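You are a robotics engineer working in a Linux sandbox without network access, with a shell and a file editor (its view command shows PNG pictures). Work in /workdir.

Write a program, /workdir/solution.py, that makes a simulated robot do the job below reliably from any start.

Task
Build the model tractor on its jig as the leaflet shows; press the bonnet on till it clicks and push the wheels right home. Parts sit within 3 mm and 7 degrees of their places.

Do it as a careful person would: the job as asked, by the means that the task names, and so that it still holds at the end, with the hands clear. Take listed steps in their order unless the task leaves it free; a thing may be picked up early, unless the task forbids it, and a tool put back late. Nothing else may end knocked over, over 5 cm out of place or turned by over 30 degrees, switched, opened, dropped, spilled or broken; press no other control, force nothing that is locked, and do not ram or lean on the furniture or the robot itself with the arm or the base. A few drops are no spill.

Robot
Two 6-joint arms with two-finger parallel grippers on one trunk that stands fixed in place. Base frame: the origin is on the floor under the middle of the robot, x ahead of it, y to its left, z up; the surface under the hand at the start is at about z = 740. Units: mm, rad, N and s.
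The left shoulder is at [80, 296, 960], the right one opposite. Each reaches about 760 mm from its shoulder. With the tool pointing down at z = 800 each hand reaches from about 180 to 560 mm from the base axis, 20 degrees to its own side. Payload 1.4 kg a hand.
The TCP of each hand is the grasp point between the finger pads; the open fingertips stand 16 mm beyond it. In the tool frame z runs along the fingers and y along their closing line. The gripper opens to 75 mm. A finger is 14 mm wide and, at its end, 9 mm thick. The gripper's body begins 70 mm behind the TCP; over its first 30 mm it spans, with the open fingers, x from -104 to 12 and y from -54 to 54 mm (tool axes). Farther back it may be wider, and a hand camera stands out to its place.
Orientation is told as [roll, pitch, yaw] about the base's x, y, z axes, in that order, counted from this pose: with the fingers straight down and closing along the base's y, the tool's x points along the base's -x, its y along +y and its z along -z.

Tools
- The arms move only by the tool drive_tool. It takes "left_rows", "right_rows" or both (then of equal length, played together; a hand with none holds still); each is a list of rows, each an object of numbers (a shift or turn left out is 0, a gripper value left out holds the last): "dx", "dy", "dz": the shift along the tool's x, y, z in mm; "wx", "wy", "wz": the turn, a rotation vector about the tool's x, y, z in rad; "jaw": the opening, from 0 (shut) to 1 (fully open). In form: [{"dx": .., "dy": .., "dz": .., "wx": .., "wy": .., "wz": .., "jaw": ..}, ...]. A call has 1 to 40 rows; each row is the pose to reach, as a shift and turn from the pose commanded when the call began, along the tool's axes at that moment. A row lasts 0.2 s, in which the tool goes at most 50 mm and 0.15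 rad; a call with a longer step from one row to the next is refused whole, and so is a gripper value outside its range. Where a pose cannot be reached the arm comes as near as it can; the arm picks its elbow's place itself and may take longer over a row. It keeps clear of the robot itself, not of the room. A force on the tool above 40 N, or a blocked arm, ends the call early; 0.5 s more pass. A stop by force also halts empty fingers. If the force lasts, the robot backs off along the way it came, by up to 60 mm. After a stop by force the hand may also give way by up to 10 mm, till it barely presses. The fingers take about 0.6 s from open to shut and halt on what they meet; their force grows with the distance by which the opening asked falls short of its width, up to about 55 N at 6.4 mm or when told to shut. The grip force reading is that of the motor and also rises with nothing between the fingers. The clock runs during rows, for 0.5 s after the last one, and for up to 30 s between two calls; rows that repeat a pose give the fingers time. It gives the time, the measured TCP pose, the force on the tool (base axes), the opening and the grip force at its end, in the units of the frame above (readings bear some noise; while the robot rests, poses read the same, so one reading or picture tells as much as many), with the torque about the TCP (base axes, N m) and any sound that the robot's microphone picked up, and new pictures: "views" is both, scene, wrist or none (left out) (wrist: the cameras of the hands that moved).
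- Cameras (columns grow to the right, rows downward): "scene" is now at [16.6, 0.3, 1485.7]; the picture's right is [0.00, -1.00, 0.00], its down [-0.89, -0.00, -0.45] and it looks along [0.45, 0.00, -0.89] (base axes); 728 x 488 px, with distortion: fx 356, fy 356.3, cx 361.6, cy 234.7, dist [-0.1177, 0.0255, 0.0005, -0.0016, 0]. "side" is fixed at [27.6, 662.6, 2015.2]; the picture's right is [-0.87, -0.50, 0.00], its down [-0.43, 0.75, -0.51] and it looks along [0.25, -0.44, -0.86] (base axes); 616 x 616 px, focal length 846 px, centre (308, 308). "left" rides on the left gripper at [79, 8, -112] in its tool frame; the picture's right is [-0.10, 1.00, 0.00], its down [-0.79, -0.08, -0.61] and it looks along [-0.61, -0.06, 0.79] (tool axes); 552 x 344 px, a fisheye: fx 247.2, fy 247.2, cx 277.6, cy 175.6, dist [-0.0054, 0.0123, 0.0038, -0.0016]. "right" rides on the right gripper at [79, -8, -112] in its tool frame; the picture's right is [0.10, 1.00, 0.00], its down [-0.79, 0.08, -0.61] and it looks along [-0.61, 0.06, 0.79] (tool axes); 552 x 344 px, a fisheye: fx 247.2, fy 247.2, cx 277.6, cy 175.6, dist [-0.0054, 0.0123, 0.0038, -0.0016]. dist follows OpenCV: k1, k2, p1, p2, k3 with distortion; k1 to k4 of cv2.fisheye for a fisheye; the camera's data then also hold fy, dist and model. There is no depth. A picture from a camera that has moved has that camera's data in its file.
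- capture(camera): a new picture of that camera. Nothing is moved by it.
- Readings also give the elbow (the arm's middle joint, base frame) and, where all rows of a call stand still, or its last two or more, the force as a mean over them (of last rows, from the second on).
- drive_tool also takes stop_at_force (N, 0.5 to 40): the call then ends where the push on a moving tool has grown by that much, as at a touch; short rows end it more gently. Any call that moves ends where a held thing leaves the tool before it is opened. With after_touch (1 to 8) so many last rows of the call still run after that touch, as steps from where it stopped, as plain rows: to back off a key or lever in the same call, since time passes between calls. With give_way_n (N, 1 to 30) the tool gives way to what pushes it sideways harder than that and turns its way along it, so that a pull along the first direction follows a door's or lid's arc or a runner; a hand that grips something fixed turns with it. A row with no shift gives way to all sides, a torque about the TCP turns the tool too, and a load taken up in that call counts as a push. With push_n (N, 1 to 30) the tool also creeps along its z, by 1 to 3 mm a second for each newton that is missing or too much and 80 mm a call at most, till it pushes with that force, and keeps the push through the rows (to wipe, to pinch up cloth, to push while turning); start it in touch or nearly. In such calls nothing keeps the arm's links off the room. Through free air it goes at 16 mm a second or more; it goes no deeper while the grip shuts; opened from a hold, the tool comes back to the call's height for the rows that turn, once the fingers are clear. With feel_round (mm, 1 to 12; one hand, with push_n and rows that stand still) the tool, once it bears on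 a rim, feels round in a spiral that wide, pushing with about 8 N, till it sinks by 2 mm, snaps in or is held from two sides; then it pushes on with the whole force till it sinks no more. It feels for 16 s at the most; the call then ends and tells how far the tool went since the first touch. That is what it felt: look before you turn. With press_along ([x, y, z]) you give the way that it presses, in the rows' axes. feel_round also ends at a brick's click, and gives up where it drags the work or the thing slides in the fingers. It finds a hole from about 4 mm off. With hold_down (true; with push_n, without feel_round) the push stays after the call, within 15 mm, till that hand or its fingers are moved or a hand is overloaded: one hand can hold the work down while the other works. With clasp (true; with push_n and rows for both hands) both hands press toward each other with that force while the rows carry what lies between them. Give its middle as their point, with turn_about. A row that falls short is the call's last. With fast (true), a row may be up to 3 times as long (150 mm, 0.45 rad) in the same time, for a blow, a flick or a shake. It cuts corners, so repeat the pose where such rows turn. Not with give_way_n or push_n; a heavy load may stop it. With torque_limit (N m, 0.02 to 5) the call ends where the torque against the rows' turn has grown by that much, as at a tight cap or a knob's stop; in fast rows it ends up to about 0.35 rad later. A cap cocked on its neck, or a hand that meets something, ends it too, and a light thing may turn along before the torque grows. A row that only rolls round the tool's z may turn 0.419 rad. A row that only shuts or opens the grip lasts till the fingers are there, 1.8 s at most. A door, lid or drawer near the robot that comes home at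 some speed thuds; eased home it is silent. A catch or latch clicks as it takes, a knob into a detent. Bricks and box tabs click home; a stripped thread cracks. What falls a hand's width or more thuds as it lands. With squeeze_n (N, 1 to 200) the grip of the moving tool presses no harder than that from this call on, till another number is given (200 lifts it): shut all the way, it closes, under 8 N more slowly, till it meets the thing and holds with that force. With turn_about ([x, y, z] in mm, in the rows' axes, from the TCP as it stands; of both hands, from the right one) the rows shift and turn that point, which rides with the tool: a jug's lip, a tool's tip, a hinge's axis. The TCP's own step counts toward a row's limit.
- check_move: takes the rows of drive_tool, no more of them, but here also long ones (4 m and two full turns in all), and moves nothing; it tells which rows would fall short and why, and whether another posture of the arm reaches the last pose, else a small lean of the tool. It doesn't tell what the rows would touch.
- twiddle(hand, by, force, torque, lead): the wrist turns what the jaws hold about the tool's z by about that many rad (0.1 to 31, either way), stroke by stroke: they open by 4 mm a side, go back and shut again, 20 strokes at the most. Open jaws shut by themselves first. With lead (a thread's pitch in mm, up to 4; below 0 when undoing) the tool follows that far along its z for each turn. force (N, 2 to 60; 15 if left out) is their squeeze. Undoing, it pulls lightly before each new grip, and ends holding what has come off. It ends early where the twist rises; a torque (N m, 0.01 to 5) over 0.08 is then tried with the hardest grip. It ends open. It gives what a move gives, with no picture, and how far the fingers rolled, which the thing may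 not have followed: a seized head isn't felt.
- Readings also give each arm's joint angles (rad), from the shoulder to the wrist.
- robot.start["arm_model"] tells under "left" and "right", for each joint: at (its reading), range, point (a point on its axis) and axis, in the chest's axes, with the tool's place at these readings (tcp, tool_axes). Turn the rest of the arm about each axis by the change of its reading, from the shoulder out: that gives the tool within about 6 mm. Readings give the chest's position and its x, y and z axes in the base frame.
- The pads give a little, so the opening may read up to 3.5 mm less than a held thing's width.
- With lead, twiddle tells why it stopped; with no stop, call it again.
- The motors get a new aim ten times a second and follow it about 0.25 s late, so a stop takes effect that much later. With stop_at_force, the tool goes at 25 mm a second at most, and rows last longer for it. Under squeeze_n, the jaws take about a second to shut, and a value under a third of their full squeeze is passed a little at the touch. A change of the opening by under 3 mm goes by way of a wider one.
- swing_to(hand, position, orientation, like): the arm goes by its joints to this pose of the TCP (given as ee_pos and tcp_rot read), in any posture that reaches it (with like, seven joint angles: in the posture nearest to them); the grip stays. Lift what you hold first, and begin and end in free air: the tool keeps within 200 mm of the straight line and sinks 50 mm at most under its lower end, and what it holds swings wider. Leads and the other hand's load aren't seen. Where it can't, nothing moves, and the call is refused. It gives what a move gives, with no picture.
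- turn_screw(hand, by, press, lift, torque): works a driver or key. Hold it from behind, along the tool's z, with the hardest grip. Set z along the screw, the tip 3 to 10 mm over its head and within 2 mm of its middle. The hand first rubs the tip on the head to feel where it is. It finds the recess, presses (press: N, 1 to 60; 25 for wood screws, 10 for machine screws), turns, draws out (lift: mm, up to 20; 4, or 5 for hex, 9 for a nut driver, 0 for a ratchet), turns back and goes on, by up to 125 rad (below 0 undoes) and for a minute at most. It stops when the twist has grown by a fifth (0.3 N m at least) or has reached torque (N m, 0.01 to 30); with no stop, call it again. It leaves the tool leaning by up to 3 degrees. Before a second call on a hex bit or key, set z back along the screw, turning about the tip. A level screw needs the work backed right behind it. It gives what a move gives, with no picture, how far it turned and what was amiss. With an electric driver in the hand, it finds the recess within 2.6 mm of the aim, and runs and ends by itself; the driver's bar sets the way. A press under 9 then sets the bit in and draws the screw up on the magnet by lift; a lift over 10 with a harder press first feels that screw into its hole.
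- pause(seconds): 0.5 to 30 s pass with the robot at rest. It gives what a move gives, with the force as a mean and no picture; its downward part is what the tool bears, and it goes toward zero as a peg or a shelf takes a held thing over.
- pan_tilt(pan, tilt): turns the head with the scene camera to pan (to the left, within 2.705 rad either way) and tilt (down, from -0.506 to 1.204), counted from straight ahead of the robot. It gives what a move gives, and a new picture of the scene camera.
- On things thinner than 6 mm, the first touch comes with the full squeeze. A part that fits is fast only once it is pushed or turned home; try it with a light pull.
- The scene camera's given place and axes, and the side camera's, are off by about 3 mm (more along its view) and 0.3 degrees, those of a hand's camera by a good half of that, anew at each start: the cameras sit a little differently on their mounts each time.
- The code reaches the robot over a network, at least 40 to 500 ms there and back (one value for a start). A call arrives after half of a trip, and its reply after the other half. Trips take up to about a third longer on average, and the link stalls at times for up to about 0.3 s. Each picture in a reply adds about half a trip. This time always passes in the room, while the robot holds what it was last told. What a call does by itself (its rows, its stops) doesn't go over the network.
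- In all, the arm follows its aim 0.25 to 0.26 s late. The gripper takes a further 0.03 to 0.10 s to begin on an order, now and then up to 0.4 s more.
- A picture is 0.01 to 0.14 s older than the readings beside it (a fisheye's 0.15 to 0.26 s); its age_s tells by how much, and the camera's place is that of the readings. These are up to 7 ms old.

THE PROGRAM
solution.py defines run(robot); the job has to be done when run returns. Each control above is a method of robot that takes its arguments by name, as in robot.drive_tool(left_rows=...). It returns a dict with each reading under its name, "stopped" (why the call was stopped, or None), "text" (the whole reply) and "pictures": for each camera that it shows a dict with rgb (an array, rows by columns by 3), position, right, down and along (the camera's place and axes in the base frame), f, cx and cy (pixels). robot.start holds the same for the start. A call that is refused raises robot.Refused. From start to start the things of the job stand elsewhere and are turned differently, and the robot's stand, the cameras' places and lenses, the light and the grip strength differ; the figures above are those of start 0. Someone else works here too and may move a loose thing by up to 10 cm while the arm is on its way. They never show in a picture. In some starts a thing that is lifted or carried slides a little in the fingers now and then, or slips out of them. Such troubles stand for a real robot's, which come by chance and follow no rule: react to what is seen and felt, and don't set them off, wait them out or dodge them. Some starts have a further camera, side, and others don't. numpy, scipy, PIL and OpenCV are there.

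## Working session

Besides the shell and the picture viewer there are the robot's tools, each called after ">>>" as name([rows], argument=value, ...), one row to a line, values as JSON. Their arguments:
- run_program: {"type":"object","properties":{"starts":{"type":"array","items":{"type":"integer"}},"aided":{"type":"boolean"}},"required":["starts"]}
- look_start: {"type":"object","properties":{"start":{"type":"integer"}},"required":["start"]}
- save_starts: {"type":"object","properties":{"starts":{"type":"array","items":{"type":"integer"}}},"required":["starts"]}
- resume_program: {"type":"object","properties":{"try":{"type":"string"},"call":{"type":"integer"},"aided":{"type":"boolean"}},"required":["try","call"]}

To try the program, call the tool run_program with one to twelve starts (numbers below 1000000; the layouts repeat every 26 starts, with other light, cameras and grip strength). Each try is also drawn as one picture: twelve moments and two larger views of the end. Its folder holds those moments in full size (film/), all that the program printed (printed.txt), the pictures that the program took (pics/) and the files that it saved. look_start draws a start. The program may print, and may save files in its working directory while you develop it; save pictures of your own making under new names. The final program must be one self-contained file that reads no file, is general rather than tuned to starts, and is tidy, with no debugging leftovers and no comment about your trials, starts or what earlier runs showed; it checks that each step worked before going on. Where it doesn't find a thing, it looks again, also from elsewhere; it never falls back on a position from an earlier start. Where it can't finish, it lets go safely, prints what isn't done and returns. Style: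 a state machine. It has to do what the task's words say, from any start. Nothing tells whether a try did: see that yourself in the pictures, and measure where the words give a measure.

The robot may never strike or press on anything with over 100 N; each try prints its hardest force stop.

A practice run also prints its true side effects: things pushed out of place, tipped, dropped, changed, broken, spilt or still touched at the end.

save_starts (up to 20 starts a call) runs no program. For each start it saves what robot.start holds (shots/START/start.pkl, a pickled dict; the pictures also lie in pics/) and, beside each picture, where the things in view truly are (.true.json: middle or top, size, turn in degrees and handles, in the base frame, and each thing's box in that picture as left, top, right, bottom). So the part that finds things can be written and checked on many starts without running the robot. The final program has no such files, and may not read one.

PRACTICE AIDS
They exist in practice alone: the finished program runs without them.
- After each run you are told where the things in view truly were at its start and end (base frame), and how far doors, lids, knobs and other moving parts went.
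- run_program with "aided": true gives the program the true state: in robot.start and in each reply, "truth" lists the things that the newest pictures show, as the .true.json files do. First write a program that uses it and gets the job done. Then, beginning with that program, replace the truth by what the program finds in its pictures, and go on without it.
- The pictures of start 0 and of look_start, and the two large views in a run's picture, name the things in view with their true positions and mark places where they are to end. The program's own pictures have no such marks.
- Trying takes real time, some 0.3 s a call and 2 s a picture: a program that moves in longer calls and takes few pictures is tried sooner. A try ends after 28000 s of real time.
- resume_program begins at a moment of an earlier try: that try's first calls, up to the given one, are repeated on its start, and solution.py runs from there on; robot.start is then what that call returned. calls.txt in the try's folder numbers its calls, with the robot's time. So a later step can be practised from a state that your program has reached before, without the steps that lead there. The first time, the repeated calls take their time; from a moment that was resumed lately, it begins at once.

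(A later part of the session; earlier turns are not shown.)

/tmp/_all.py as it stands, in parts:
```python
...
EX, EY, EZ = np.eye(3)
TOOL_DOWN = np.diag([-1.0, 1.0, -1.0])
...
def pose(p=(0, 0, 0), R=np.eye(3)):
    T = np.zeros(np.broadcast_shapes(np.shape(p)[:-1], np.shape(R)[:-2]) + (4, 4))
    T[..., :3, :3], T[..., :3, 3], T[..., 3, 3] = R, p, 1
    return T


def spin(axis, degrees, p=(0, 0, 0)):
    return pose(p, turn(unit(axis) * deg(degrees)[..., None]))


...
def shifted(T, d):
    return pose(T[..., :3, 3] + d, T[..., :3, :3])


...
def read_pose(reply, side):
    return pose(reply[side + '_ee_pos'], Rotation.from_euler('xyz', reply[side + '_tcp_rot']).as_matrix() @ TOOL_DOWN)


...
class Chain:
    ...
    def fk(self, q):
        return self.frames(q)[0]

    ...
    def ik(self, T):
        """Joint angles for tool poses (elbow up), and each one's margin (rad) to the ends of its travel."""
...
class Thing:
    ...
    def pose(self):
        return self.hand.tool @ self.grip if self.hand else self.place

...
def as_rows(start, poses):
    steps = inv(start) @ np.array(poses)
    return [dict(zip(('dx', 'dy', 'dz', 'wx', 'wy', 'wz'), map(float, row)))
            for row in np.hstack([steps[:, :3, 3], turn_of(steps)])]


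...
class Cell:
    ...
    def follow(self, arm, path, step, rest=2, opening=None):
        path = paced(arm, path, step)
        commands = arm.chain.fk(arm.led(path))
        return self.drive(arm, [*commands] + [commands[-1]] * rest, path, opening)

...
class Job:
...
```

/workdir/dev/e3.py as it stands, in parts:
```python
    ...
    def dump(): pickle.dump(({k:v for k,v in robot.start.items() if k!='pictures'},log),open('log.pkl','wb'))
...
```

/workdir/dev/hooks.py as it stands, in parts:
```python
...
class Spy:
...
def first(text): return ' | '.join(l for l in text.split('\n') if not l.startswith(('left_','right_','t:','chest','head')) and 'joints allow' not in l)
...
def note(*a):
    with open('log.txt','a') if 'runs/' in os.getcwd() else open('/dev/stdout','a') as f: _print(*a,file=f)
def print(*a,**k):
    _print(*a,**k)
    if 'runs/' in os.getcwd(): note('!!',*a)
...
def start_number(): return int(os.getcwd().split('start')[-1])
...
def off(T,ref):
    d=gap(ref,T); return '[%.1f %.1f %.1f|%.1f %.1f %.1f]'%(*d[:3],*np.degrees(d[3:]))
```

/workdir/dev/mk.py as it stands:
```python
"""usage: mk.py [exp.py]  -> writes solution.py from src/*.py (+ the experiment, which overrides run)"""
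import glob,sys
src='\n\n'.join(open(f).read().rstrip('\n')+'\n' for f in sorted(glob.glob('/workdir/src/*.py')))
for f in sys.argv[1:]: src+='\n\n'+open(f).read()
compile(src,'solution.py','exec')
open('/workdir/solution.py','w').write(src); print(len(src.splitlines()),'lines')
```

```bash
cd /workdir; for s in 18; do echo == $s; grep -v "^holder\|^mount\|reach \[\|width\|refit\|truth ch\|^\[.*\(choose\|take\|enter\|push_home\|release\|tick_off\)" runs/026_start$s/log.txt | head -190 | cut -c1-180; done
```

```text
== 18
[0] set_up radiator
  board [-0.  0.] 0.00
    (set_up: cpu 9 real 45)
  board [0.  0.1] -0.00
[24] examine radiator
  identify radiator radiator q0.86 e0.76 (-138.9 171.8 -9.9|-0.3 -0.3 47.0)
  plan 0.0 take/left insert/left
  grip (-0.2 -3.5 0.9|-1.3 0.0 0.0) [66.9 67.7 55.1] 137 pics/046_left.png
  plan 0.0 insert/left
[35] insert radiator
  grip (0.1 2.1 0.9|2.7 -0.0 0.0) [74.3 74.4 63.1] 217 pics/052_right.png
  hover [4.7 0.3 13.9|-0.1 -0.9 0.3] 0.70 bias [4.  0.1 2.7] [-0.1 -0.8  0.2] base (0.0 0.2 0.1|0.0 0.0 -0.1) 2
  peck [-0.  0.  0.] -3.4 [-0.2 -0.2 -0. ] [-0.2 -0.2 2.4|0.8 0.3 -0.0] 0.67 pics/059_right.png
  pressed 5 [0.3 1.1 -0.1|0.4 -0.5 -0.3] 0.68 [0.0, -1.3, 2.5] base (0.3 -0.0 -0.2|-0.2 -0.0 -0.3) pics/062_right.png
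  seating radiator [-0.2 0.3 -0.1|0.1 -0.1 0.0] 0.77 235 pics/068_right.png
  board [-0.1 -0. ] -0.00
[56] examine engine
  identify engine engine q0.56 e0.68 (-124.1 88.8 0.3|-0.3 0.2 22.0)
  identify mudguard mudguard q0.87 e0.79 (-129.1 -28.6 2.0|-109.3 -31.2 -109.5)
  plan 2.7 take/left insert/left
  grip (0.2 -0.7 2.7|0.7 -0.1 -0.1) [63.8 63.6 27. ] 85 pics/084_left.png
  plan 0.0 insert/left
[66] insert engine
  grip (-0.1 -1.2 -0.7|-0.4 -0.2 -0.1) [69.4 69.3 69.1] 163 pics/089_right.png
  hover [1.6 -0.4 10.9|0.4 -0.7 -0.1] 0.60 bias [ 1.4 -0.6  1.3] [ 0.1 -0.5 -0.1] base (-0.2 -0.0 0.1|0.0 0.0 0.0) 2
  peck [-0.  0.  0.] -2.7 [-0.1  0.4  0. ] [-0.1 0.4 2.2|-0.4 0.2 0.2] 0.66 pics/096_right.png
  pressed 5 [-0.2 0.6 0.6|0.1 -0.2 -0.1] 0.60 [-2.2, 0.9, 8.6] base (0.0 0.3 0.1|-0.0 -0.0 -0.2) pics/099_right.png
  seating engine [0.4 1.0 1.1|0.9 -1.0 1.0] 0.67 138 pics/105_right.png
  board [0.1 0. ] 0.02
changed steering wheel
[87] examine bonnet
  identify bonnet bonnet q0.89 e0.75 (-14.7 205.9 0.0|-0.0 -0.5 0.1)
  plan 0.4 take/left insert/left
  grip (-0.0 -0.7 1.3|-0.2 0.1 -0.1) [66.3 66.3 41.1] 146 pics/122_left.png
  plan 0.0 insert/left
[98] insert bonnet
  grip (-0.1 -0.3 -0.1|0.0 0.3 0.0) [73.5 73.5 73.6] 249 pics/127_right.png
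  grip (-0.0 0.0 -4.8|0.3 0.1 -0.1) [75.6 75.5 75.6] 260 pics/130_right.png
  hover [1.0 -0.0 14.6|0.4 0.3 -0.1] 0.76 bias [1.  0.  0.4] [0.  0.3 0. ] base (-0.0 0.3 0.1|0.0 0.0 -0.3) 2
  peck [-0.  0.  0.] -1.5 [ 1.2  0.3 -0. ] [1.3 0.3 12.5|-0.6 -1.4 -0.7] 0.76 pics/133_right.png
  peck [-0.  0.  0.] -5.0 [ 0.1 -0.4 -0. ] [0.1 -0.4 9.0|0.2 0.3 -0.1] 0.73 pics/136_right.png
   >> 112 heard: snap
  pressed 14 [-0.4 0.2 -0.2|0.0 0.1 -0.0] 0.74 [-0.4, -0.4, 18.8] base (-0.1 0.4 0.1|-0.0 0.0 -0.2) pics/140_right.png
  seating bonnet [0.2 0.2 -0.1|0.1 -0.3 0.3] 0.75 307 pics/145_right.png
  board [0.2 0. ] 0.03
[122] examine exhaust
  identify exhaust steering wheel q0.82 e0.79 (45.2 277.1 0.2|0.0 -0.2 53.9)
!! examine: the exhaust is not where it seemed to be
[126] recover exhaust
  board [ 0.2 -0. ] 0.05
[128] examine exhaust
  identify exhaust exhaust q0.35 e0.70 (55.2 159.8 -0.0|-0.1 -0.1 0.6)
  plan 0.0 take/left insert/left
  grip (0.0 -0.9 1.3|0.5 -0.0 -0.0) [64.  63.5 33.8] 68 pics/166_left.png
  plan 0.0 insert/left
[138] insert exhaust
  grip (-0.0 -0.1 -0.3|1.2 0.0 -0.0) [62.7 62.7 43. ] 100 pics/171_right.png
  hover [-1.2 0.7 12.6|0.2 0.3 0.0] 0.61 bias [-1.2  0.5 -1.9] [ 0.2  0.2 -0. ] base (0.0 0.3 0.1|0.0 0.0 -0.1) 2
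  peck [ 0.  0. -0.] -3.3 [0.4 0.2 0. ] [0.4 0.2 6.3|0.3 0.1 -0.0] 0.65 pics/177_right.png
  pressed 5 [-0.1 0.5 0.4|0.3 0.0 -0.0] 0.71 [7.8, -1.3, 6.5] base (0.0 0.3 0.1|0.0 0.0 -0.1) pics/180_right.png
  seating exhaust [0.2 0.2 0.5|-0.1 -2.3 -0.1] 0.61 144 pics/186_right.png
  board [0.4 0. ] -0.01
[159] examine seat
  identify seat seat q0.93 e0.76 (-31.6 301.6 0.2|-0.1 -0.1 63.5)
  plan 1.0 take/left insert/left
  grip (1.4 -0.1 0.3|-0.1 -2.5 -0.0) [53.8 54.1 54.1] 122 pics/201_left.png
  plan 0.0 insert/left
[170] insert seat
  grip (-0.3 0.1 -0.2|-0.1 0.4 -0.0) [51.9 51.5 52.6] 180 pics/206_right.png
  hover [0.7 -0.4 14.4|-0.3 0.1 -0.2] 0.52 bias [ 1.1 -0.3  0.4] [-0.3  0.2 -0.3] base (-0.0 0.7 0.1|-0.0 0.0 -0.1) 2
  peck [-0.  0.  0.] -2.5 [0.6 0.2 0. ] [0.6 0.2 6.5|0.3 -0.3 0.5] 0.51 pics/212_right.png
  pressed 5 [0.7 0.4 0.3|0.2 -0.5 -0.4] 0.52 [0.2, -1.8, 9.4] base (0.0 0.4 0.1|0.1 0.1 -0.4) pics/215_right.png
  seating seat [0.1 0.4 0.4|-0.4 -1.2 0.3] 0.73 185 pics/220_right.png
  board [ 0.1 -0.1] 0.02
  plan 0.4 take/left insert/left
  grip (0.4 -1.5 0.8|0.8 -0.1 -0.0) [62.9 63.6 32.1] 164 pics/231_left.png
  plan 0.0 insert/left
[198] insert steering wheel
  grip (-0.3 1.3 0.6|-0.4 -0.3 0.0) [60.9 62.1 32.2] 239 pics/236_right.png
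  hover [0.6 1.6 15.8|0.3 -0.1 -0.1] 0.61 bias [ 0.7  1.4 -0.5] [ 0.3  0.  -0.1] base (0.1 0.1 -0.0|0.0 0.0 -0.1) 2
  peck [-0.  0.  0.] 0.7 [-0.3 -1.2 -0. ] [-0.3 -1.2 12.0|-0.4 -0.4 -0.1] 0.61 pics/242_right.png
  peck [-0.  0.  0.] -5.3 [ 0.2 -0.1 -0. ] [0.2 -0.1 6.0|0.4 -0.1 -0.4] 0.61 pics/245_right.png
  pressed 5 [0.4 -0.1 0.4|-0.4 0.1 0.2] 0.60 [2.9, 0.2, 11.5] base (0.5 0.1 -0.0|0.0 -0.0 0.1) pics/248_right.png
  seating steering wheel [0.3 0.4 0.8|0.5 0.6 -0.2] 0.65 273 pics/254_right.png
  board [ 0.2 -0. ] -0.02
  plan 4.7 take/left hand_over/left insert/right
  plan 6.7 take/left hand_over/left insert/right
  plan 4.7 take/left hand_over/left insert/right
  grip (1.1 1.0 0.4|-0.2 0.1 -0.6) [67.8 67.  66.9] 111 pics/264_left.png
  plan 4.0 hand_over/left insert/right
[229] hand_over mudguard, right
  grip (-0.4 0.5 0.3|-0.2 0.1 -0.0) [71.5 72.8 72.1] 108 pics/267_left.png
  grip (0.8 -0.0 -1.1|-0.2 0.5 0.1) [68.3 67.5 67.4] 126 pics/275_right.png
  plan 0.2 insert/right
[239] insert mudguard, right
  grip (0.9 -0.1 -0.4|-0.1 -0.1 0.1) [75.7 75.6 75.4] 155 pics/282_left.png
  hover [-0.2 -0.7 9.1|-0.4 0.8 -0.0] 0.74 bias [ 0.2 -0.6 -6. ] [-0.2  0.7 -0.1] base (0.4 0.2 0.0|-0.0 -0.1 -0.0) 2
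  peck [-0.  0.  0.] -2.6 [-0.4 -0.3 -0. ] [-0.4 -0.3 7.4|-0.3 -0.1 -0.1] 0.74 pics/288_left.png
  pressed 5 [-0.3 -0.1 0.2|0.0 -0.3 0.2] 0.72 [-3.5, -1.6, 5.9] base (0.4 0.1 0.0|0.2 0.3 -0.3) pics/291_left.png
  seating mudguard, right [-0.9 -0.1 1.0|-0.3 4.7 -0.3] 0.82 149 pics/297_left.png
  board [0.4 0. ] 0.02
[262] examine mudguard, left
  identify mudguard mudguard q0.81 e0.76 (182.8 210.6 1.9|12.6 -89.3 12.8)
  plan 4.2 take/left insert/left
  plan 4.0 take/left put_down/left insert/left
  grip (-0.7 0.2 -0.4|0.0 1.6 0.2) [65.9 66.3 65.5] 127 pics/310_left.png
  plan 3.6 put_down/left insert/left
[272] put_down mudguard, left
  grip (0.3 -0.0 -0.2|-0.0 -0.7 -0.1) [73.3 73.1 72.8] 129 pics/313_left.png
  down (-1.3 -0.6 0.7|0.2 -0.1 -0.1)
  identify mudguard mudguard q0.87 e0.77 (-40.4 195.0 2.0|-68.3 -69.6 -68.2)
  plan 0.5 take/left insert/left
  grip (-0.7 0.0 0.2|-0.1 -1.1 -0.0) [78.8 79.  79.4] 125 pics/330_left.png
  plan 0.2 insert/left
[290] insert mudguard, left
!! insert: the left hand has no clear way
[290] recover mudguard, left
  finds (-0.7 -0.0 -0.1|-0.1 -1.4 0.9) 0.83 123 pics/331_left.png
  plan 0.2 insert/left
[291] insert mudguard, left
!! insert: the left hand has no clear way
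[291] recover mudguard, left
  finds (-0.6 0.0 -0.1|-0.5 -1.9 2.5) 0.82 122 pics/332_left.png
  plan 0.2 insert/left
[292] insert mudguard, left
  grip (3.1 -0.5 0.3|0.3 6.3 -0.0) [69.5 68.3 65.4] 153 pics/337_right.png
  hover [0.3 -1.9 12.4|-0.0 1.1 -0.1] 0.74 bias [ 0.1 -1.8 -2.6] [-0.   0.3  0. ] base (-0.4 -0.4 0.0|0.1 0.0 -0.1) 2
  peck [ 0.  0. -0.] -1.1 [-0.4  0.  -0. ] [-0.4 0.0 8.9|-0.1 -0.2 -0.2] 0.72 pics/344_right.png
  peck [ 0.1 -0.   0. ] -0.9 [-0.5 -0.3 -0. ] [-0.5 -0.3 9.1|-0.1 0.1 -0.4] 0.72 pics/347_right.png
  peck [ 0.3 -0.   0. ] -0.5 [0.5 1.3 0. ] [0.5 1.2 9.5|0.1 -0.4 -0.0] 0.71 pics/350_right.png
  peck [ 0.3 -0.   0. ] -0.7 [ 0.2 -0.6 -0. ] [0.2 -0.6 9.3|-0.1 -0.2 -0.3] 0.72 pics/353_right.png
  peck [0.3 0.3 0. ] -0.4 [0.6 0.5 0. ] [0.6 0.5 9.6|0.3 -0.1 -0.6] 0.73 pics/356_right.png
  peck [0.1 0.1 0. ] -1.1 [-0.  -0.4  0. ] [-0.0 -0.4 8.9|-0.0 -0.5 -0.7] 0.70 pics/359_right.png
  peck [-0.   0.4  0. ] -1.2 [0.  0.6 0. ] [0.0 0.6 8.8|-0.2 -0.6 -0.4] 0.70 pics/362_right.png
  peck [ 0.8 -0.3 -0. ] -1.2 [0.2 0.7 0. ] [0.2 0.7 8.8|0.4 0.0 -0.5] 0.70 pics/365_right.png
  peck [ 0.8 -0.3 -0. ] -0.8 [ 0.4 -0.5  0. ] [0.4 -0.5 9.2|-0.0 0.1 -0.4] 0.71 pics/368_right.png
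  peck [-0.9  0.4  0. ] -0.3 [ 0.6 -1.1  0. ] [0.6 -1.1 9.7|0.1 -0.4 -0.4] 0.72 pics/372_right.png
  peck [-0.9  0.4  0. ] -0.8 [-0.2 -0.5  0.1] [-0.2 -0.6 9.2|-0.4 -0.5 -0.8] 0.72 pics/375_right.png
  peck [-0.9  0.6  0. ] -0.9 [ 0.1 -0.4  0.1] [0.1 -0.4 9.2|-0.1 -0.2 -0.2] 0.69 pics/378_right.png
  peck [-0.9  0.6  0. ] -0.5 [-0.  -0.5  0.3] [-0.0 -0.5 9.6|-0.1 -0.3 -0.6] 0.69 pics/381_right.png
  peck [-0.9  0.6  0. ] -4.7 [-0.6 -0.6  0.3] [-0.6 -0.6 5.5|-0.6 0.2 -0.6] 0.73 pics/384_right.png
  pressed 5 [-1.7 -1.2 4.1|0.3 -0.5 0.2] 0.71 [-6.7, 6.4, 9.2] base (0.9 -0.3 -0.0|0.2 0.1 0.2) pics/387_right.png
  pressed 8 [-3.2 -1.9 7.4|0.9 -0.7 -0.4] 0.72 [-11.6, 4.0, 13.9] base (0.5 -0.4 0.0|0.2 -0.0 0.1) pics/390_right.png
  pressed 11 [6.2 -10.5 12.5|-1.0 -2.2 -0.1] 0.67 [-10.4, 4.5, 15.4] base (0.2 0.1 0.1|0.0 0.0 -0.0) pics/393_right.png
  seating mudguard, left [0.4 0.1 0.7|-0.6 0.7 0.5] 0.11 119 pics/398_right.png
[356] check mudguard, left
  seating mudguard, left [0.0 0.0 0.0|-0.0 -0.0 -0.0] 0.00 0 pics/401_right.png
  board [8.4 6.1] -1.41
changed rear wheel
changed rear wheel
changed front wheel
changed front wheel
[362] examine front wheel, right
  identify front wheel front wheel q0.82 e0.75 (154.9 -134.9 24.5|94.7 -0.0 -0.0)
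[366] make_room front wheel, right
!! make_room: no grasp takes the front wheel to its place
[366] recover front wheel, right
  board [-0.  -0.1] -0.00
[368] examine front wheel, right
  identify front wheel front wheel q0.84 e0.78 (155.4 -134.6 23.3|90.0 -0.3 -0.5)
[372] make_room front wheel, right
!! make_room: no grasp takes the front wheel to its place
[372] recover front wheel, right
  board [-0.1 -0.1] 0.00
[374] examine front wheel, right
  identify front wheel front wheel q0.87 e0.72 (155.1 -134.8 23.5|90.0 0.7 -0.3)
[379] make_room front wheel, right
!! make_room: no grasp takes the front wheel to its place
[379] recover front wheel, right
  board [-0.1 -0.1] 0.04
[381] examine front wheel, right
  identify front wheel front wheel q0.90 e0.72 (155.3 -134.7 23.3|90.0 -0.2 -0.7)
[386] make_room front wheel, right
!! make_room: no grasp takes the front wheel to its place
[386] recover front wheel, right
  board [-0.1 -0.1] 0.03
[388] examine front wheel, right
  identify front wheel front wheel q0.86 e0.76 (155.3 -134.8 23.3|90.0 -0.2 -0.4)
[392] make_room front wheel, right
!! make_room: no grasp takes the front wheel to its place
[392] recover front wheel, right
  board [-0.2 -0.1] 0.04
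[394] examine front wheel, right
  identify front wheel front wheel q0.89 e0.72 (155.3 -135.0 23.4|90.0 0.9 0.1)
[398] give_up front wheel, right
!! SKIP front wheel, right
  board [-0.3 -0.1] 0.01
[400] make_room front wheel, left
!! make_room: no grasp takes the front wheel to its place
[400] recover front wheel, left
```

View /workdir/runs/026_start18/film.png

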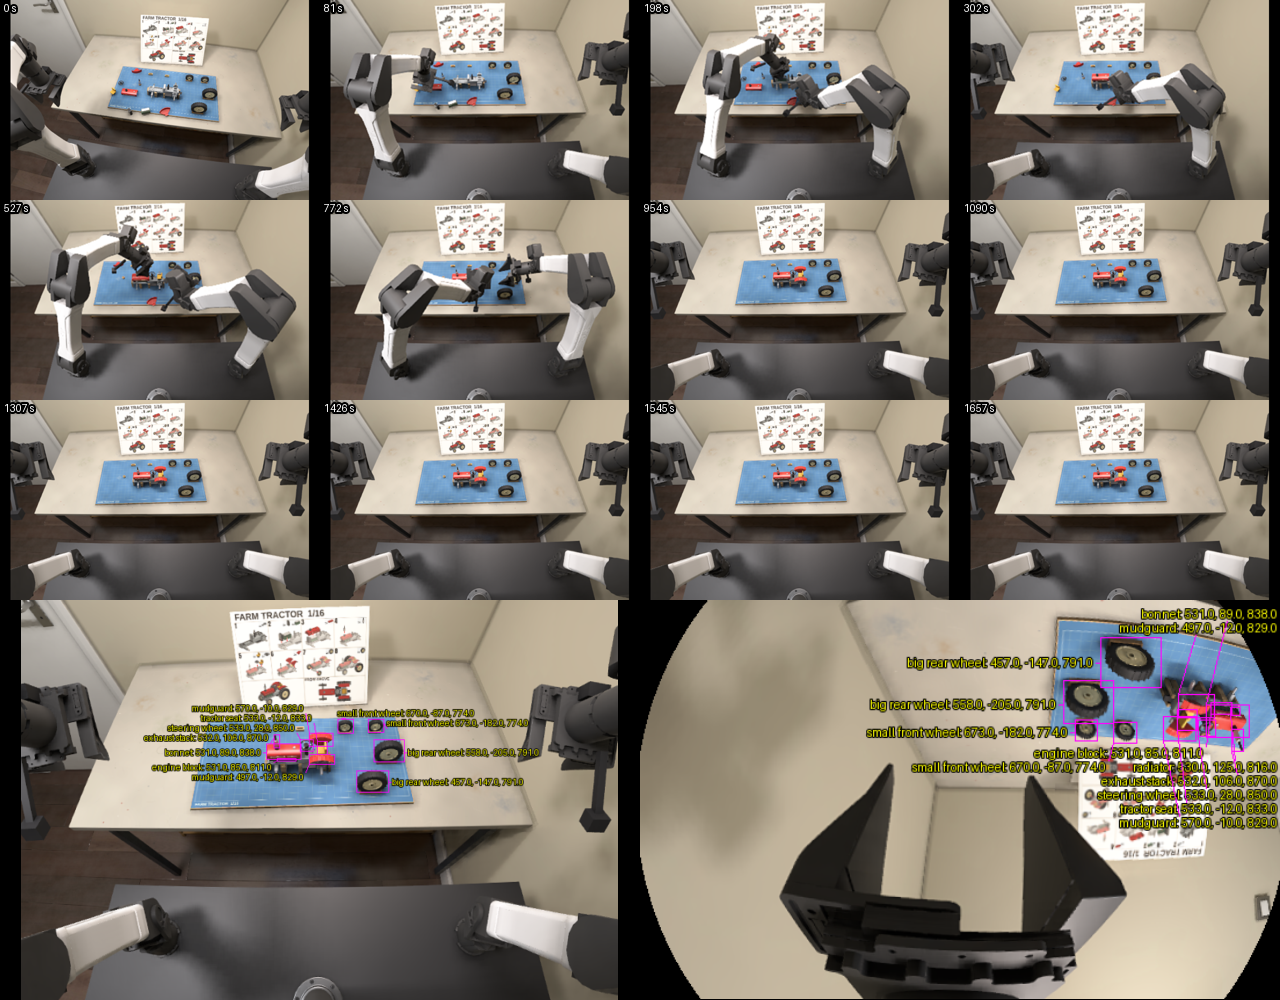

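```bash
cd /workdir; cat src/10_geometry.py | head -75; cat src/20_kinematics.py; grep -n "LIMB\|PALM\|FINGER" src/4*.py src/50*.py | head -30
```

```text
# ----------------------------------------------------------------------------------------------
# Poses (4 x 4 matrices, mm) and cameras
# ----------------------------------------------------------------------------------------------
EX, EY, EZ = np.eye(3)
TOOL_DOWN = np.diag([-1.0, 1.0, -1.0])
deg = np.radians


def unit(v):
    v = np.asarray(v, float)
    return v / (np.linalg.norm(v, axis=-1, keepdims=True) + 1e-12)


def size(v):
    return np.linalg.norm(v, axis=-1)


def flip(R):
    return np.swapaxes(R, -1, -2)


def turn(w):
    """Rotation matrices of rotation vectors."""
    w = np.array(w, float)
    return Rotation.from_rotvec(w.reshape(-1, 3)).as_matrix().reshape(w.shape + (3,))


def turn_of(R):
    return Rotation.from_matrix(R[..., :3, :3].reshape(-1, 3, 3)).as_rotvec().reshape(R.shape[:-2] + (3,))


def pose(p=(0, 0, 0), R=np.eye(3)):
    T = np.zeros(np.broadcast_shapes(np.shape(p)[:-1], np.shape(R)[:-2]) + (4, 4))
    T[..., :3, :3], T[..., :3, 3], T[..., 3, 3] = R, p, 1
    return T


def spin(axis, degrees, p=(0, 0, 0)):
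    return pose(p, turn(unit(axis) * deg(degrees)[..., None]))


def inv(T):
    R = flip(T[..., :3, :3])
    return pose(-(R @ T[..., :3, 3:])[..., 0], R)


def apply(T, pts):
    """Points carried by a pose; by a batch of poses, all the points by each."""
    pts = np.asarray(pts, float)
    return pts @ flip(T[..., :3, :3]) + (T[..., None, :3, 3] if pts.ndim > 1 and T.ndim > 2 else T[..., :3, 3])


def nudged(T, d):
    """T shifted by d[:3] and turned by d[3:] about its own origin, both in the outer axes."""
    return pose(T[..., :3, 3] + d[..., :3], turn(d[..., 3:]) @ T[..., :3, :3])


def shifted(T, d):
    return pose(T[..., :3, 3] + d, T[..., :3, :3])


def gap(A, B):
    """The nudge that takes A to B."""
    return np.concatenate([B[..., :3, 3] - A[..., :3, 3], turn_of(B[..., :3, :3] @ flip(A[..., :3, :3]))], -1)


def apart(A, B):
    """Distance (mm) and angle (degrees) between two poses."""
    d = gap(A, B)
    return size(d[..., :3]), np.degrees(size(d[..., 3:]))


def camera_pose(picture):
    axes = np.stack([picture[key] for key in ('right', 'down', 'along')], 1)
    return pose(picture['position'], turn(turn_of(axes)))
# ----------------------------------------------------------------------------------------------
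# Kinematics of one arm (base frame)
# ----------------------------------------------------------------------------------------------
JOINTS = [0, 1, 3, 4, 5, 6]


def read_pose(reply, side):
    return pose(reply[side + '_ee_pos'], Rotation.from_euler('xyz', reply[side + '_tcp_rot']).as_matrix() @ TOOL_DOWN)


def cross_matrix(a):
    return np.array([[0, -a[2], a[1]], [a[2], 0, -a[0]], [-a[1], a[0], 0]])


def angle_about(axis, u, v):
    """The turn about the axis that takes u nearest to v."""
    return np.arctan2(np.cross(u, v) @ axis, (u * v).sum(-1) - (u @ axis) * (v @ axis))


def swung(axis, angle, v):
    c, s = np.cos(angle)[..., None], np.sin(angle)[..., None]
    return v * c + np.cross(axis, v) * s + axis * np.asarray(v @ axis)[..., None] * (1 - c)


class Chain:
    """Forward and inverse kinematics; joint angles may come in batches."""

    def __init__(self, start, side):
        model = start['arm_model'][side]
        chest = pose(start['chest position'], np.array(start['chest axes'], float).T)
        self.at = np.array(model['at'])[JOINTS]
        self.lo, self.hi = np.array(model['range'])[JOINTS].T
        self.axes = unit(np.array(model['axis'])[JOINTS] @ chest[:3, :3].T)
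        self.points = apply(chest, np.array(model['point'])[JOINTS])
        self.tool = chest @ pose(model['tcp'], Rotation.from_matrix(np.array(model['tool_axes']).T).as_matrix())
        self.K = [cross_matrix(a) for a in self.axes]

    def frames(self, q):
        """Tool poses, and the joints' axes and points."""
        q = np.asarray(q, float)
        R, p = np.broadcast_to(np.eye(3), q.shape[:-1] + (3, 3)), np.zeros(q.shape[:-1] + (3,))
        axes, points = [], []
        for i, K in enumerate(self.K):
            axes.append(R @ self.axes[i])
            points.append(R @ self.points[i] + p)
            a = (q[..., i] - self.at[i])[..., None, None]
            R = R @ (np.eye(3) + np.sin(a) * K + (1 - np.cos(a)) * (K @ K))
            p = points[-1] - R @ self.points[i]
        T = np.zeros(q.shape[:-1] + (4, 4))
        T[..., :3, :3], T[..., :3, 3], T[..., 3, 3] = R @ self.tool[:3, :3], R @ self.tool[:3, 3] + p, 1
        return T, np.stack(axes, -2), np.stack(points, -2)

    def fk(self, q):
        return self.frames(q)[0]

    def fk_jacobian(self, q):
        T, axes, points = self.frames(q)
        J = np.concatenate([np.cross(axes, T[..., None, :3, 3] - points), axes], -1)
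        return T, np.swapaxes(J, -1, -2)

    def polish(self, goal, q, rounds=4):
        """Newton steps toward one tool pose."""
        for _ in range(rounds):
            T, J = self.fk_jacobian(q)
            q = q + np.linalg.solve(J, gap(T, goal))
        return q

    def ik(self, T):
        """Joint angles for tool poses (elbow up), and each one's margin (rad) to the ends of its travel."""
        a, P = self.axes, self.points
        wrist = P[5] + a[5] * np.dot(P[4] - P[5], a[5])
        W = T[..., :3, :3] @ apply(inv(self.tool), wrist) + T[..., :3, 3]
        d0 = angle_about(a[0], wrist - P[0], W - P[0])
        W = P[0] + swung(a[0], -d0, W - P[0])
        roll = swung(a[0], -d0, T[..., :3, :3] @ (self.tool[:3, :3].T @ a[5]))
        side = swung(a[0], -d0, T[..., :3, :3] @ (self.tool[:3, :3].T @ a[4]))
        lean = np.cross(a[4], a[5]) @ a[1]
        d4 = np.sign(lean) * (np.arcsin(np.clip(roll @ a[1], -1, 1)) - np.arcsin(a[5] @ a[1]))
        pitch = angle_about(a[1], swung(a[4], d4, a[5]), roll)
        d5 = angle_about(a[5], a[4], swung(a[4], -d4, swung(a[1], -pitch, side)))
        flat = np.eye(3) - np.outer(a[1], a[1])
        reach = (W - swung(a[1], pitch, wrist - P[3]) - P[1]) @ flat
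        upper, fore = (P[2] - P[1]) @ flat, (P[3] - P[2]) @ flat
        cosine = ((reach ** 2).sum(-1) - upper @ upper - fore @ fore) / (2 * size(upper) * size(fore))
        bend = np.arccos(np.clip(cosine, -1, 1))
        d2 = bend - angle_about(a[1], upper, fore)
        d1 = angle_about(a[1], upper + swung(a[1], d2, fore), reach)
        q = self.at + np.stack([d0, d1, d2, pitch - d1 - d2, d4, d5], -1)
        middle = (self.lo + self.hi) / 2
        q = (q - middle + np.pi) % (2 * np.pi) - np.pi + middle
        margin = np.minimum(np.minimum(q - self.lo, self.hi - q).min(-1), 0.5 * (bend - 0.25))
        return q, np.minimum(margin, np.minimum(1 - cosine, 1 + cosine) * 20)
src/45_models.py:81:FINGER_SOLIDS = loft([[(x, y, z) for x in (back, 5.9) for y in (inner, outer)] for z, back, inner, outer in (
src/45_models.py:84:PALM_SOLIDS = (box((-104, 8), pm(47), (-100, -63), 'robot') + rod(2, (-44, 0), 30, (-200, -100), 'robot', 8)
src/45_models.py:86:FINGER = Shape(FINGER_SOLIDS + box((-102, -76), (4, 25), (-64, -54), 'robot'), 2.5)
src/45_models.py:87:PALM = Shape(PALM_SOLIDS)
src/45_models.py:88:FINGER_HULL = Shape([(np.vstack([FINGER.corners, box(pm(7), (0, 9), (-20, 16), '')[0][0]]), 'robot')])
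src/45_models.py:89:PALM_HULL = Shape(PALM_SOLIDS + box((-10, 62), pm(14), (-122, -104), 'robot')
src/45_models.py:91:LIMB = Shape([(46 * unit(box(pm(1), pm(1), pm(1), '')[0][0].tolist() + [*np.eye(3), *-np.eye(3)]), 'robot')])
```

```bash
cd /workdir; cat src/68_survey.py src/55_world.py
```

```text
# ----------------------------------------------------------------------------------------------
# Finding the board and the parts
# ----------------------------------------------------------------------------------------------
MAT_HEIGHT = 750.0
HEAD_AIMS = [(0, 1.05), (0, 0.9), (0.3, 1.0), (-0.3, 1.0), (0, 1.2), (0.6, 0.9), (-0.6, 0.9)]
SEARCH_SPOTS = [(60, -60), (60, 60), (120, -230), (-20, -250), (-100, 0), (100, 260), (-60, 280), (0, 420), (0, -420)]


def cube(middle, half):
    return np.asarray(middle) + box(pm(half), pm(half), (0, half), '')[0][0]


def slanted(d):
    """A price for directions of view: least for one that is steep, but clear of the glare from above."""
    return 6 * (d[:, 2] + 0.83) ** 2 + 8 * np.maximum(-d[:, 2] - 0.9, 0)


def differs(pts, before, after):
    """Whether the colours at some points have changed from one view to another."""
    colours = [view.colours(view.pixels(pts)[0][None])[0] for view in (before, after)]
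    return (size(colours[0] - colours[1]) > 45).mean() > 0.15


class Survey:
    def __init__(self, cell):
        self.cell, self.mistakes = cell, []

    def find_board(self):
        for pan, tilt in HEAD_AIMS:
            board = find_board(self.cell.robot.pan_tilt(pan=pan, tilt=tilt)['pictures']['scene'], MAT_HEIGHT)
            if board is not None:
                return self.cell.set_board(board)
        raise Setback('the board is not to be seen')

    def calibrate(self, arm):
        """Looks at the mat's corners and at the chassis, to learn where the camera and the fingers truly are."""
        cell = self.cell
        targets = [(-60, 230 * arm.sign, 0), (100, 230 * arm.sign, 0), (0, 70, 50), (0, -55, 60)]
        for attempt in range(9):
            if len(arm.calibration.samples) < len(targets):
                cell.go_to_see([arm], cube(targets[len(arm.calibration.samples)], 20), [],
                               lambda d: 2 * (d[:, 2] + 1) + cell.random.random(len(d)), 200, 300)
                view = cell.look(arm)
                if attempt == 0:
                    self.find_fingers(arm, view)
        cell.park(arm)
        if len(arm.calibration.samples) < len(targets):
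            raise Setback(f"the {arm.side} camera does not find the mat's grid")

    @staticmethod
    def find_fingers(arm, view):
        fingers = Shape(both_sides(moved(FINGER.solids, pose(EY * arm.opening / 2)), 1), 2)
        view = copy(view)
        view.cam, view.eye, view.robot, view.trust = arm.read_mount, arm.read_mount[:3, 3], [(PALM, pose())], 1.0
        fit = fit_edges(fingers, pose(), [view], [], leeway(1.7, 0.2))
        arm.mount = inv(fit.pose) @ arm.read_mount
        note('mount', show(fit.pose), '%.2f' % fit.share)

    def find_chassis(self):
        if self.cell.follow_base(self.cell.chassis, self.cell.views) < FAIR_SHARE:
            raise Setback('the chassis is not on its jig')

    def take_stock(self):
        """From the head: notices which loose parts have moved, and finds those whose places are not known."""
        cell = self.cell
        cell.park(*cell.arms)
        view = cell.look_from_head()
        for thing in cell.loose():
            if thing.overview and thing.place is not None and differs(apply(thing.place, thing.shape.skin), thing.overview, view):
                note('changed', thing.kind)
                thing.forget()
            thing.overview = view
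        self.find_in_holders(view)
        self.find_in(view)

    def find_in_holders(self, view):
        cell = self.cell
        for thing in cell.missing():
            for place in HOLDERS.get(thing.kind, []):
                if not any(size(T[:3, 3] - place) < 15 for shape, T in cell.bodies() if shape is thing.shape):
                    patch = Patch(view, place + thing.shape.middle, 80, 1.5, cell.bodies())
                    found = match(thing.shape, pose(place), [patch], 3)
                    note('holder', thing.kind, '%.2f' % found.quality)
                    if found.quality > 0.06:
                        thing.place = pose(place)
                        break

    def find_in(self, view):
        cell = self.cell
        if not cell.missing():
            return
        patch = Patch(view, np.array([60, 0, 8.0]), (280, 560), 2.0, cell.bodies())
        for thing in cell.missing():
            spots = [spot for spot in patch.spots(thing.kind)
                     if not any(kind == thing.kind and size(spot[:2] - at[:2]) < 20 for kind, at in self.mistakes)]
            rivals = sum(MAIN_PAINTS[other.kind] == MAIN_PAINTS[thing.kind] for other in cell.missing())
            found = max((recognise(thing.kind, spot, [view], cell.bodies(), 4 + 0.5 * thing.shape.radius)
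                         for spot in spots[:rivals + 1]), key=lambda found: found.worth, default=None)
            if found and found.quality > 0.15:
                thing.place = found.pose
                patch.allow_for(*thing.body)

    def search(self, thing):
        """Looks round with the hands for a part that the head does not see."""
        cell = self.cell
        for x, y in SEARCH_SPOTS:
            with suppress(Setback):
                arm = cell.go_to_see(cell.arms, cube((x, y, 0), 45), cell.bodies(), lambda d: d[:, 0] + d[:, 2], 230, 330)
                self.find_in(cell.look(arm))
                cell.park(arm)
            if thing.place is not None:
                return
        self.mistakes = []
        raise Setback(f'the {thing.kind} is not to be seen')

    def examine(self, thing):
        """Finds how a part lies, from two sides or more; and its neighbours too, where they show."""
        cell, views = self.cell, []
        spot, pts = thing.middle, apply(thing.place, thing.shape.skin[::len(thing.shape.skin) // 25])
        for _ in range(4):
            seen = np.array([unit(spot - view.eye) for view in views] + [EZ])
            arm = cell.go_to_see(cell.arms, pts, cell.bodies(thing),
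                                 lambda d: slanted(d) + 12 * np.maximum(d @ seen.T - 0.75, 0).sum(1), 160, 260)
            views.append(cell.look(arm))
            if len(views) > 1 and self.identify(thing, views):
                break
        else:
            self.mistakes.append((thing.kind, spot))
            thing.forget()
        if not thing.examined:
            raise Setback(f'the {thing.kind} is not where it seemed to be')
        for other in cell.loose():
            if other.place is not None and not other.examined and size(other.middle - spot) < 130:
                pts = apply(other.place, other.shape.skin)
                if all(view.sees(pts, cell.bodies(other)).mean() > 0.7 for view in views):
                    self.identify(other, views)

    def look_over(self, pts, directions):
        """Views of some points on the tractor, from near each of the directions."""
        cell, views = self.cell, []
        for direction in unit(directions):
            with suppress(Setback):
                views.append(cell.look(cell.go_to_see(cell.arms, pts, [], lambda d: 6 * (1 - d @ direction), 170, 290)))
        if not views:
            raise Setback('no hand can look at the tractor')
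        cell.follow_base(cell.chassis, views)
        return views

    def seating(self, thing, slot, views):
        """Measures a part at its slot, and tells whether it is 'home', 'near' to that or 'away'."""
        cell = self.cell
        seat, way_out = cell.nearest_seat(slot, thing.place), cell.slot_pose(slot)[1]
        guesses = [seat, shifted(seat, way_out * 4), shifted(seat, way_out * slot.depth * 0.7)]
        guesses += [thing.place] * bool(apart(thing.place, seat)[0] < slot.depth + 8)
        fit = max((fit_edges(thing.shape, guess, views, cell.bodies(thing), leeway(1.2, 2.5)) for guess in guesses),
                  key=lambda fit: fit.share - apart(fit.pose, seat)[0] / 100)
        distance, angle = apart(fit.pose, seat)
        note('  seating', slot.name, off(fit.pose, seat), '%.2f %.0f' % (fit.share, fit.length), cell.robot.file)
        if fit.length < 12:
            return 'home'
        if fit.share < FAIR_SHARE:
            return 'away'
        thing.place = fit.pose
        return 'home' if distance < 2.2 and angle < 6.5 else 'near'

    def identify(self, thing, views):
        """Sets the pose of the part that the views show at a thing's place: itself, or one of its paint and size."""
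        cell = self.cell
        rivals = {other.kind: other for other in cell.loose() if not other.examined and other.kind not in HOLDERS
                  and MAIN_PAINTS[other.kind] == MAIN_PAINTS[thing.kind]}
        found, which = max(((recognise(kind, thing.middle, views, cell.bodies(thing), 4 + 0.4 * thing.shape.radius), other)
                            for kind, other in {**rivals, thing.kind: thing}.items()), key=lambda pair: pair[0].worth)
        note('  identify', thing.kind, which.kind, 'q%.2f e%.2f' % (found.quality, found.share), show(found.pose))
        if found.share < 0.42 or found.quality < (0.3 if found.share < 0.58 else 0.12):
            return False
        thing.forget()
        which.place, which.examined = found.pose, True
        return True
# ----------------------------------------------------------------------------------------------
# The things of the job, and the room that they leave to the arms
# ----------------------------------------------------------------------------------------------
class Thing:
    """A part: at a place of its own, or held by a hand (then grip is its pose in the tool's frame)."""

    def __init__(self, kind, place=None):
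        self.kind, self.shape, self.place = kind, SHAPES[kind], place
        self.hand = self.grip = self.width = self.slot = self.overview = None
        self.examined = False

    @property
    def pose(self):
        return self.hand.tool @ self.grip if self.hand else self.place

    @property
    def body(self):
        return self.shape, self.pose

    @property
    def middle(self):
        return apply(self.pose, self.shape.middle)

    def hold(self, hand, grip, width):
        self.hand, self.grip, self.width, self.overview = hand, grip, width, None

    def drop(self):
        print(f'the {self.kind} has left the {self.hand.side} hand')
        self.place, self.hand, self.examined = self.pose, None, False

    def forget(self):
        self.place = self.hand = self.grip = self.slot = None
        self.examined = False


def ground_distance(pts):
    return np.minimum(pts[..., 2] - TABLE_Z, np.maximum(beyond_mat(pts) - 2, pts[..., 2]))


def furniture_distance(pts, board):
    """From the leaflet, which stands behind the board, from the wall, and from the robot's own deck."""
    x, y, z = np.moveaxis(pts, -1, 0)
    room = np.minimum(np.maximum(np.maximum(217 + 0.344 * z - 0.94 * x, np.abs(y) - 212), z - 255), y - SIDE_WALL)
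    x, y, z = np.moveaxis(pts @ board[:3, :3].T + board[:3, 3], -1, 0)
    return np.minimum(room, np.maximum(np.maximum(x - 160, np.abs(y) - 420), z - 893))


class Obstacles:
    """Bodies at rest, to be kept clear of."""

    def __init__(self, bodies):
        self.shapes = [shape for shape, _ in bodies]
        self.inverses = inv(np.array([T for _, T in bodies]))
        self.middles = np.array([apply(T, shape.middle) for shape, T in bodies])
        self.lo, self.hi, self.radii = (np.array([getattr(shape, key) for shape in self.shapes])[:, None]
                                        for key in ('lo', 'hi', 'radius'))

    def distance(self, moving, limit=FIELD_RANGE, rough=False):
        """The least distance, up to a limit, for each pose of the moving bodies; rough: of corners only."""
        least = np.full(len(moving[0][1]), limit)
        for shape, poses in moving:
            middles = apply(self.inverses, apply(poses, shape.middle))
            near = size(np.maximum(np.maximum(self.lo - middles, middles - self.hi), 0)) < shape.radius + limit
            if near.any():
                near &= shape.outside(apply(inv(poses), self.middles)).T < self.radii + limit
            for i in np.nonzero(near.any(1))[0]:
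                other, close = self.shapes[i], np.nonzero(near[i] & (least > -2))[0]
                ours, theirs = (shape.corners, other.corners) if rough else (shape.skin, other.skin)
                for first in range(0, len(close), 200):
                    some = close[first:first + 200]
                    there = self.inverses[i] @ poses[some]
                    least[some] = np.minimum.reduce([least[some], other.nearness(there, ours, limit),
                                                     shape.nearness(inv(there), theirs, limit)])
        return least


def hand_bodies(tools, opening, finger=FINGER_HULL, palm=PALM_HULL):
    return [(finger, T) for T in finger_poses(tools, opening)] + [(palm, tools)]


def corners(bodies):
    return np.concatenate([apply(T, shape.corners) for shape, T in bodies], -2)
```

```bash
cd /workdir; cat > dev/p1.py <<'E'
def run(robot):
    spy=Spy(robot); job=Job(spy); cell=job.cell; L,R=cell.arms
    rng=np.random.default_rng(start_number())
    for a in cell.arms: cell.follow(a,[a.home],32)
    out=[]
    for k in range(4):
        A,B=(L,R) if k%2==0 else (R,L)
        cell.follow(B,[B.home],32)
        while True:
            T=spin(EZ,rng.uniform(-60,0)*A.sign,(rng.uniform(380,500),rng.uniform(-40,60)*A.sign,rng.uniform(930,980)))@spin(EY,rng.uniform(-50,0))@spin(EX,rng.uniform(-30,30))@spin(EZ,rng.uniform(-100,100))@pose(R=TOOL_DOWN)
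            q,m=A.chain.ik(T)
            if m>0.2: break
        cell.follow(A,[q],32)
        n=0
        while n<60:
            G=spin(EZ,rng.uniform(0,70)*A.sign,T[:3,3]+rng.uniform((-200,-100,-60),(60,100,200))+(0,-30*A.sign,0))@spin(EY,rng.uniform(-65,10))@spin(EX,rng.uniform(-50,50))@spin(EZ,rng.uniform(-115,115))@pose(R=TOOL_DOWN)
            g,m=B.chain.ik(G)
            if m<0.15: continue
            n+=1
            path=B.home+np.outer(np.r_[np.linspace(0.1,0.4,4),np.linspace(0.42,1,36)],g-B.home)
            try: r=spy.check_move(**{B.side+'_rows':as_rows(B.command,B.chain.fk(path))})
            except robot.Refused as e: note('refused',e); continue
            out.append((A.side,A.chain.ik(A.command)[0],A.q.copy(),path,r['text']))
            if n<3 and k==0: print(r['text'], list(r.keys()))
        cell.follow(A,[A.home],32)
    pickle.dump((robot.start,out),open('probe.pkl','wb'))
    # resync
    T=shifted(L.command,np.array([20,-30,-40.]))
    rpy=Rotation.from_matrix(T[:3,:3]@TOOL_DOWN).as_euler('xyz')
    r=spy.swing_to(hand='left',position=list(T[:3,3]),orientation=list(rpy)); print(r['text']); print(off(read_pose(r,'left'),T))
    r=spy.swing_to(hand='left',position=list(T[:3,3]),orientation=list(rpy),like=r['left_joint angles']); print(first(r['text']),r['t']); print(off(read_pose(r,'left'),T))
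    r=spy.swing_to(hand='left',position=r['left_ee_pos'],orientation=r['left_tcp_rot'],like=r['left_joint angles']); print(first(r['text']),r['t']); print(off(read_pose(r,'left'),T))
E
python3 dev/mk.py dev/hooks.py dev/p1.py
```

```text
2690 lines
```

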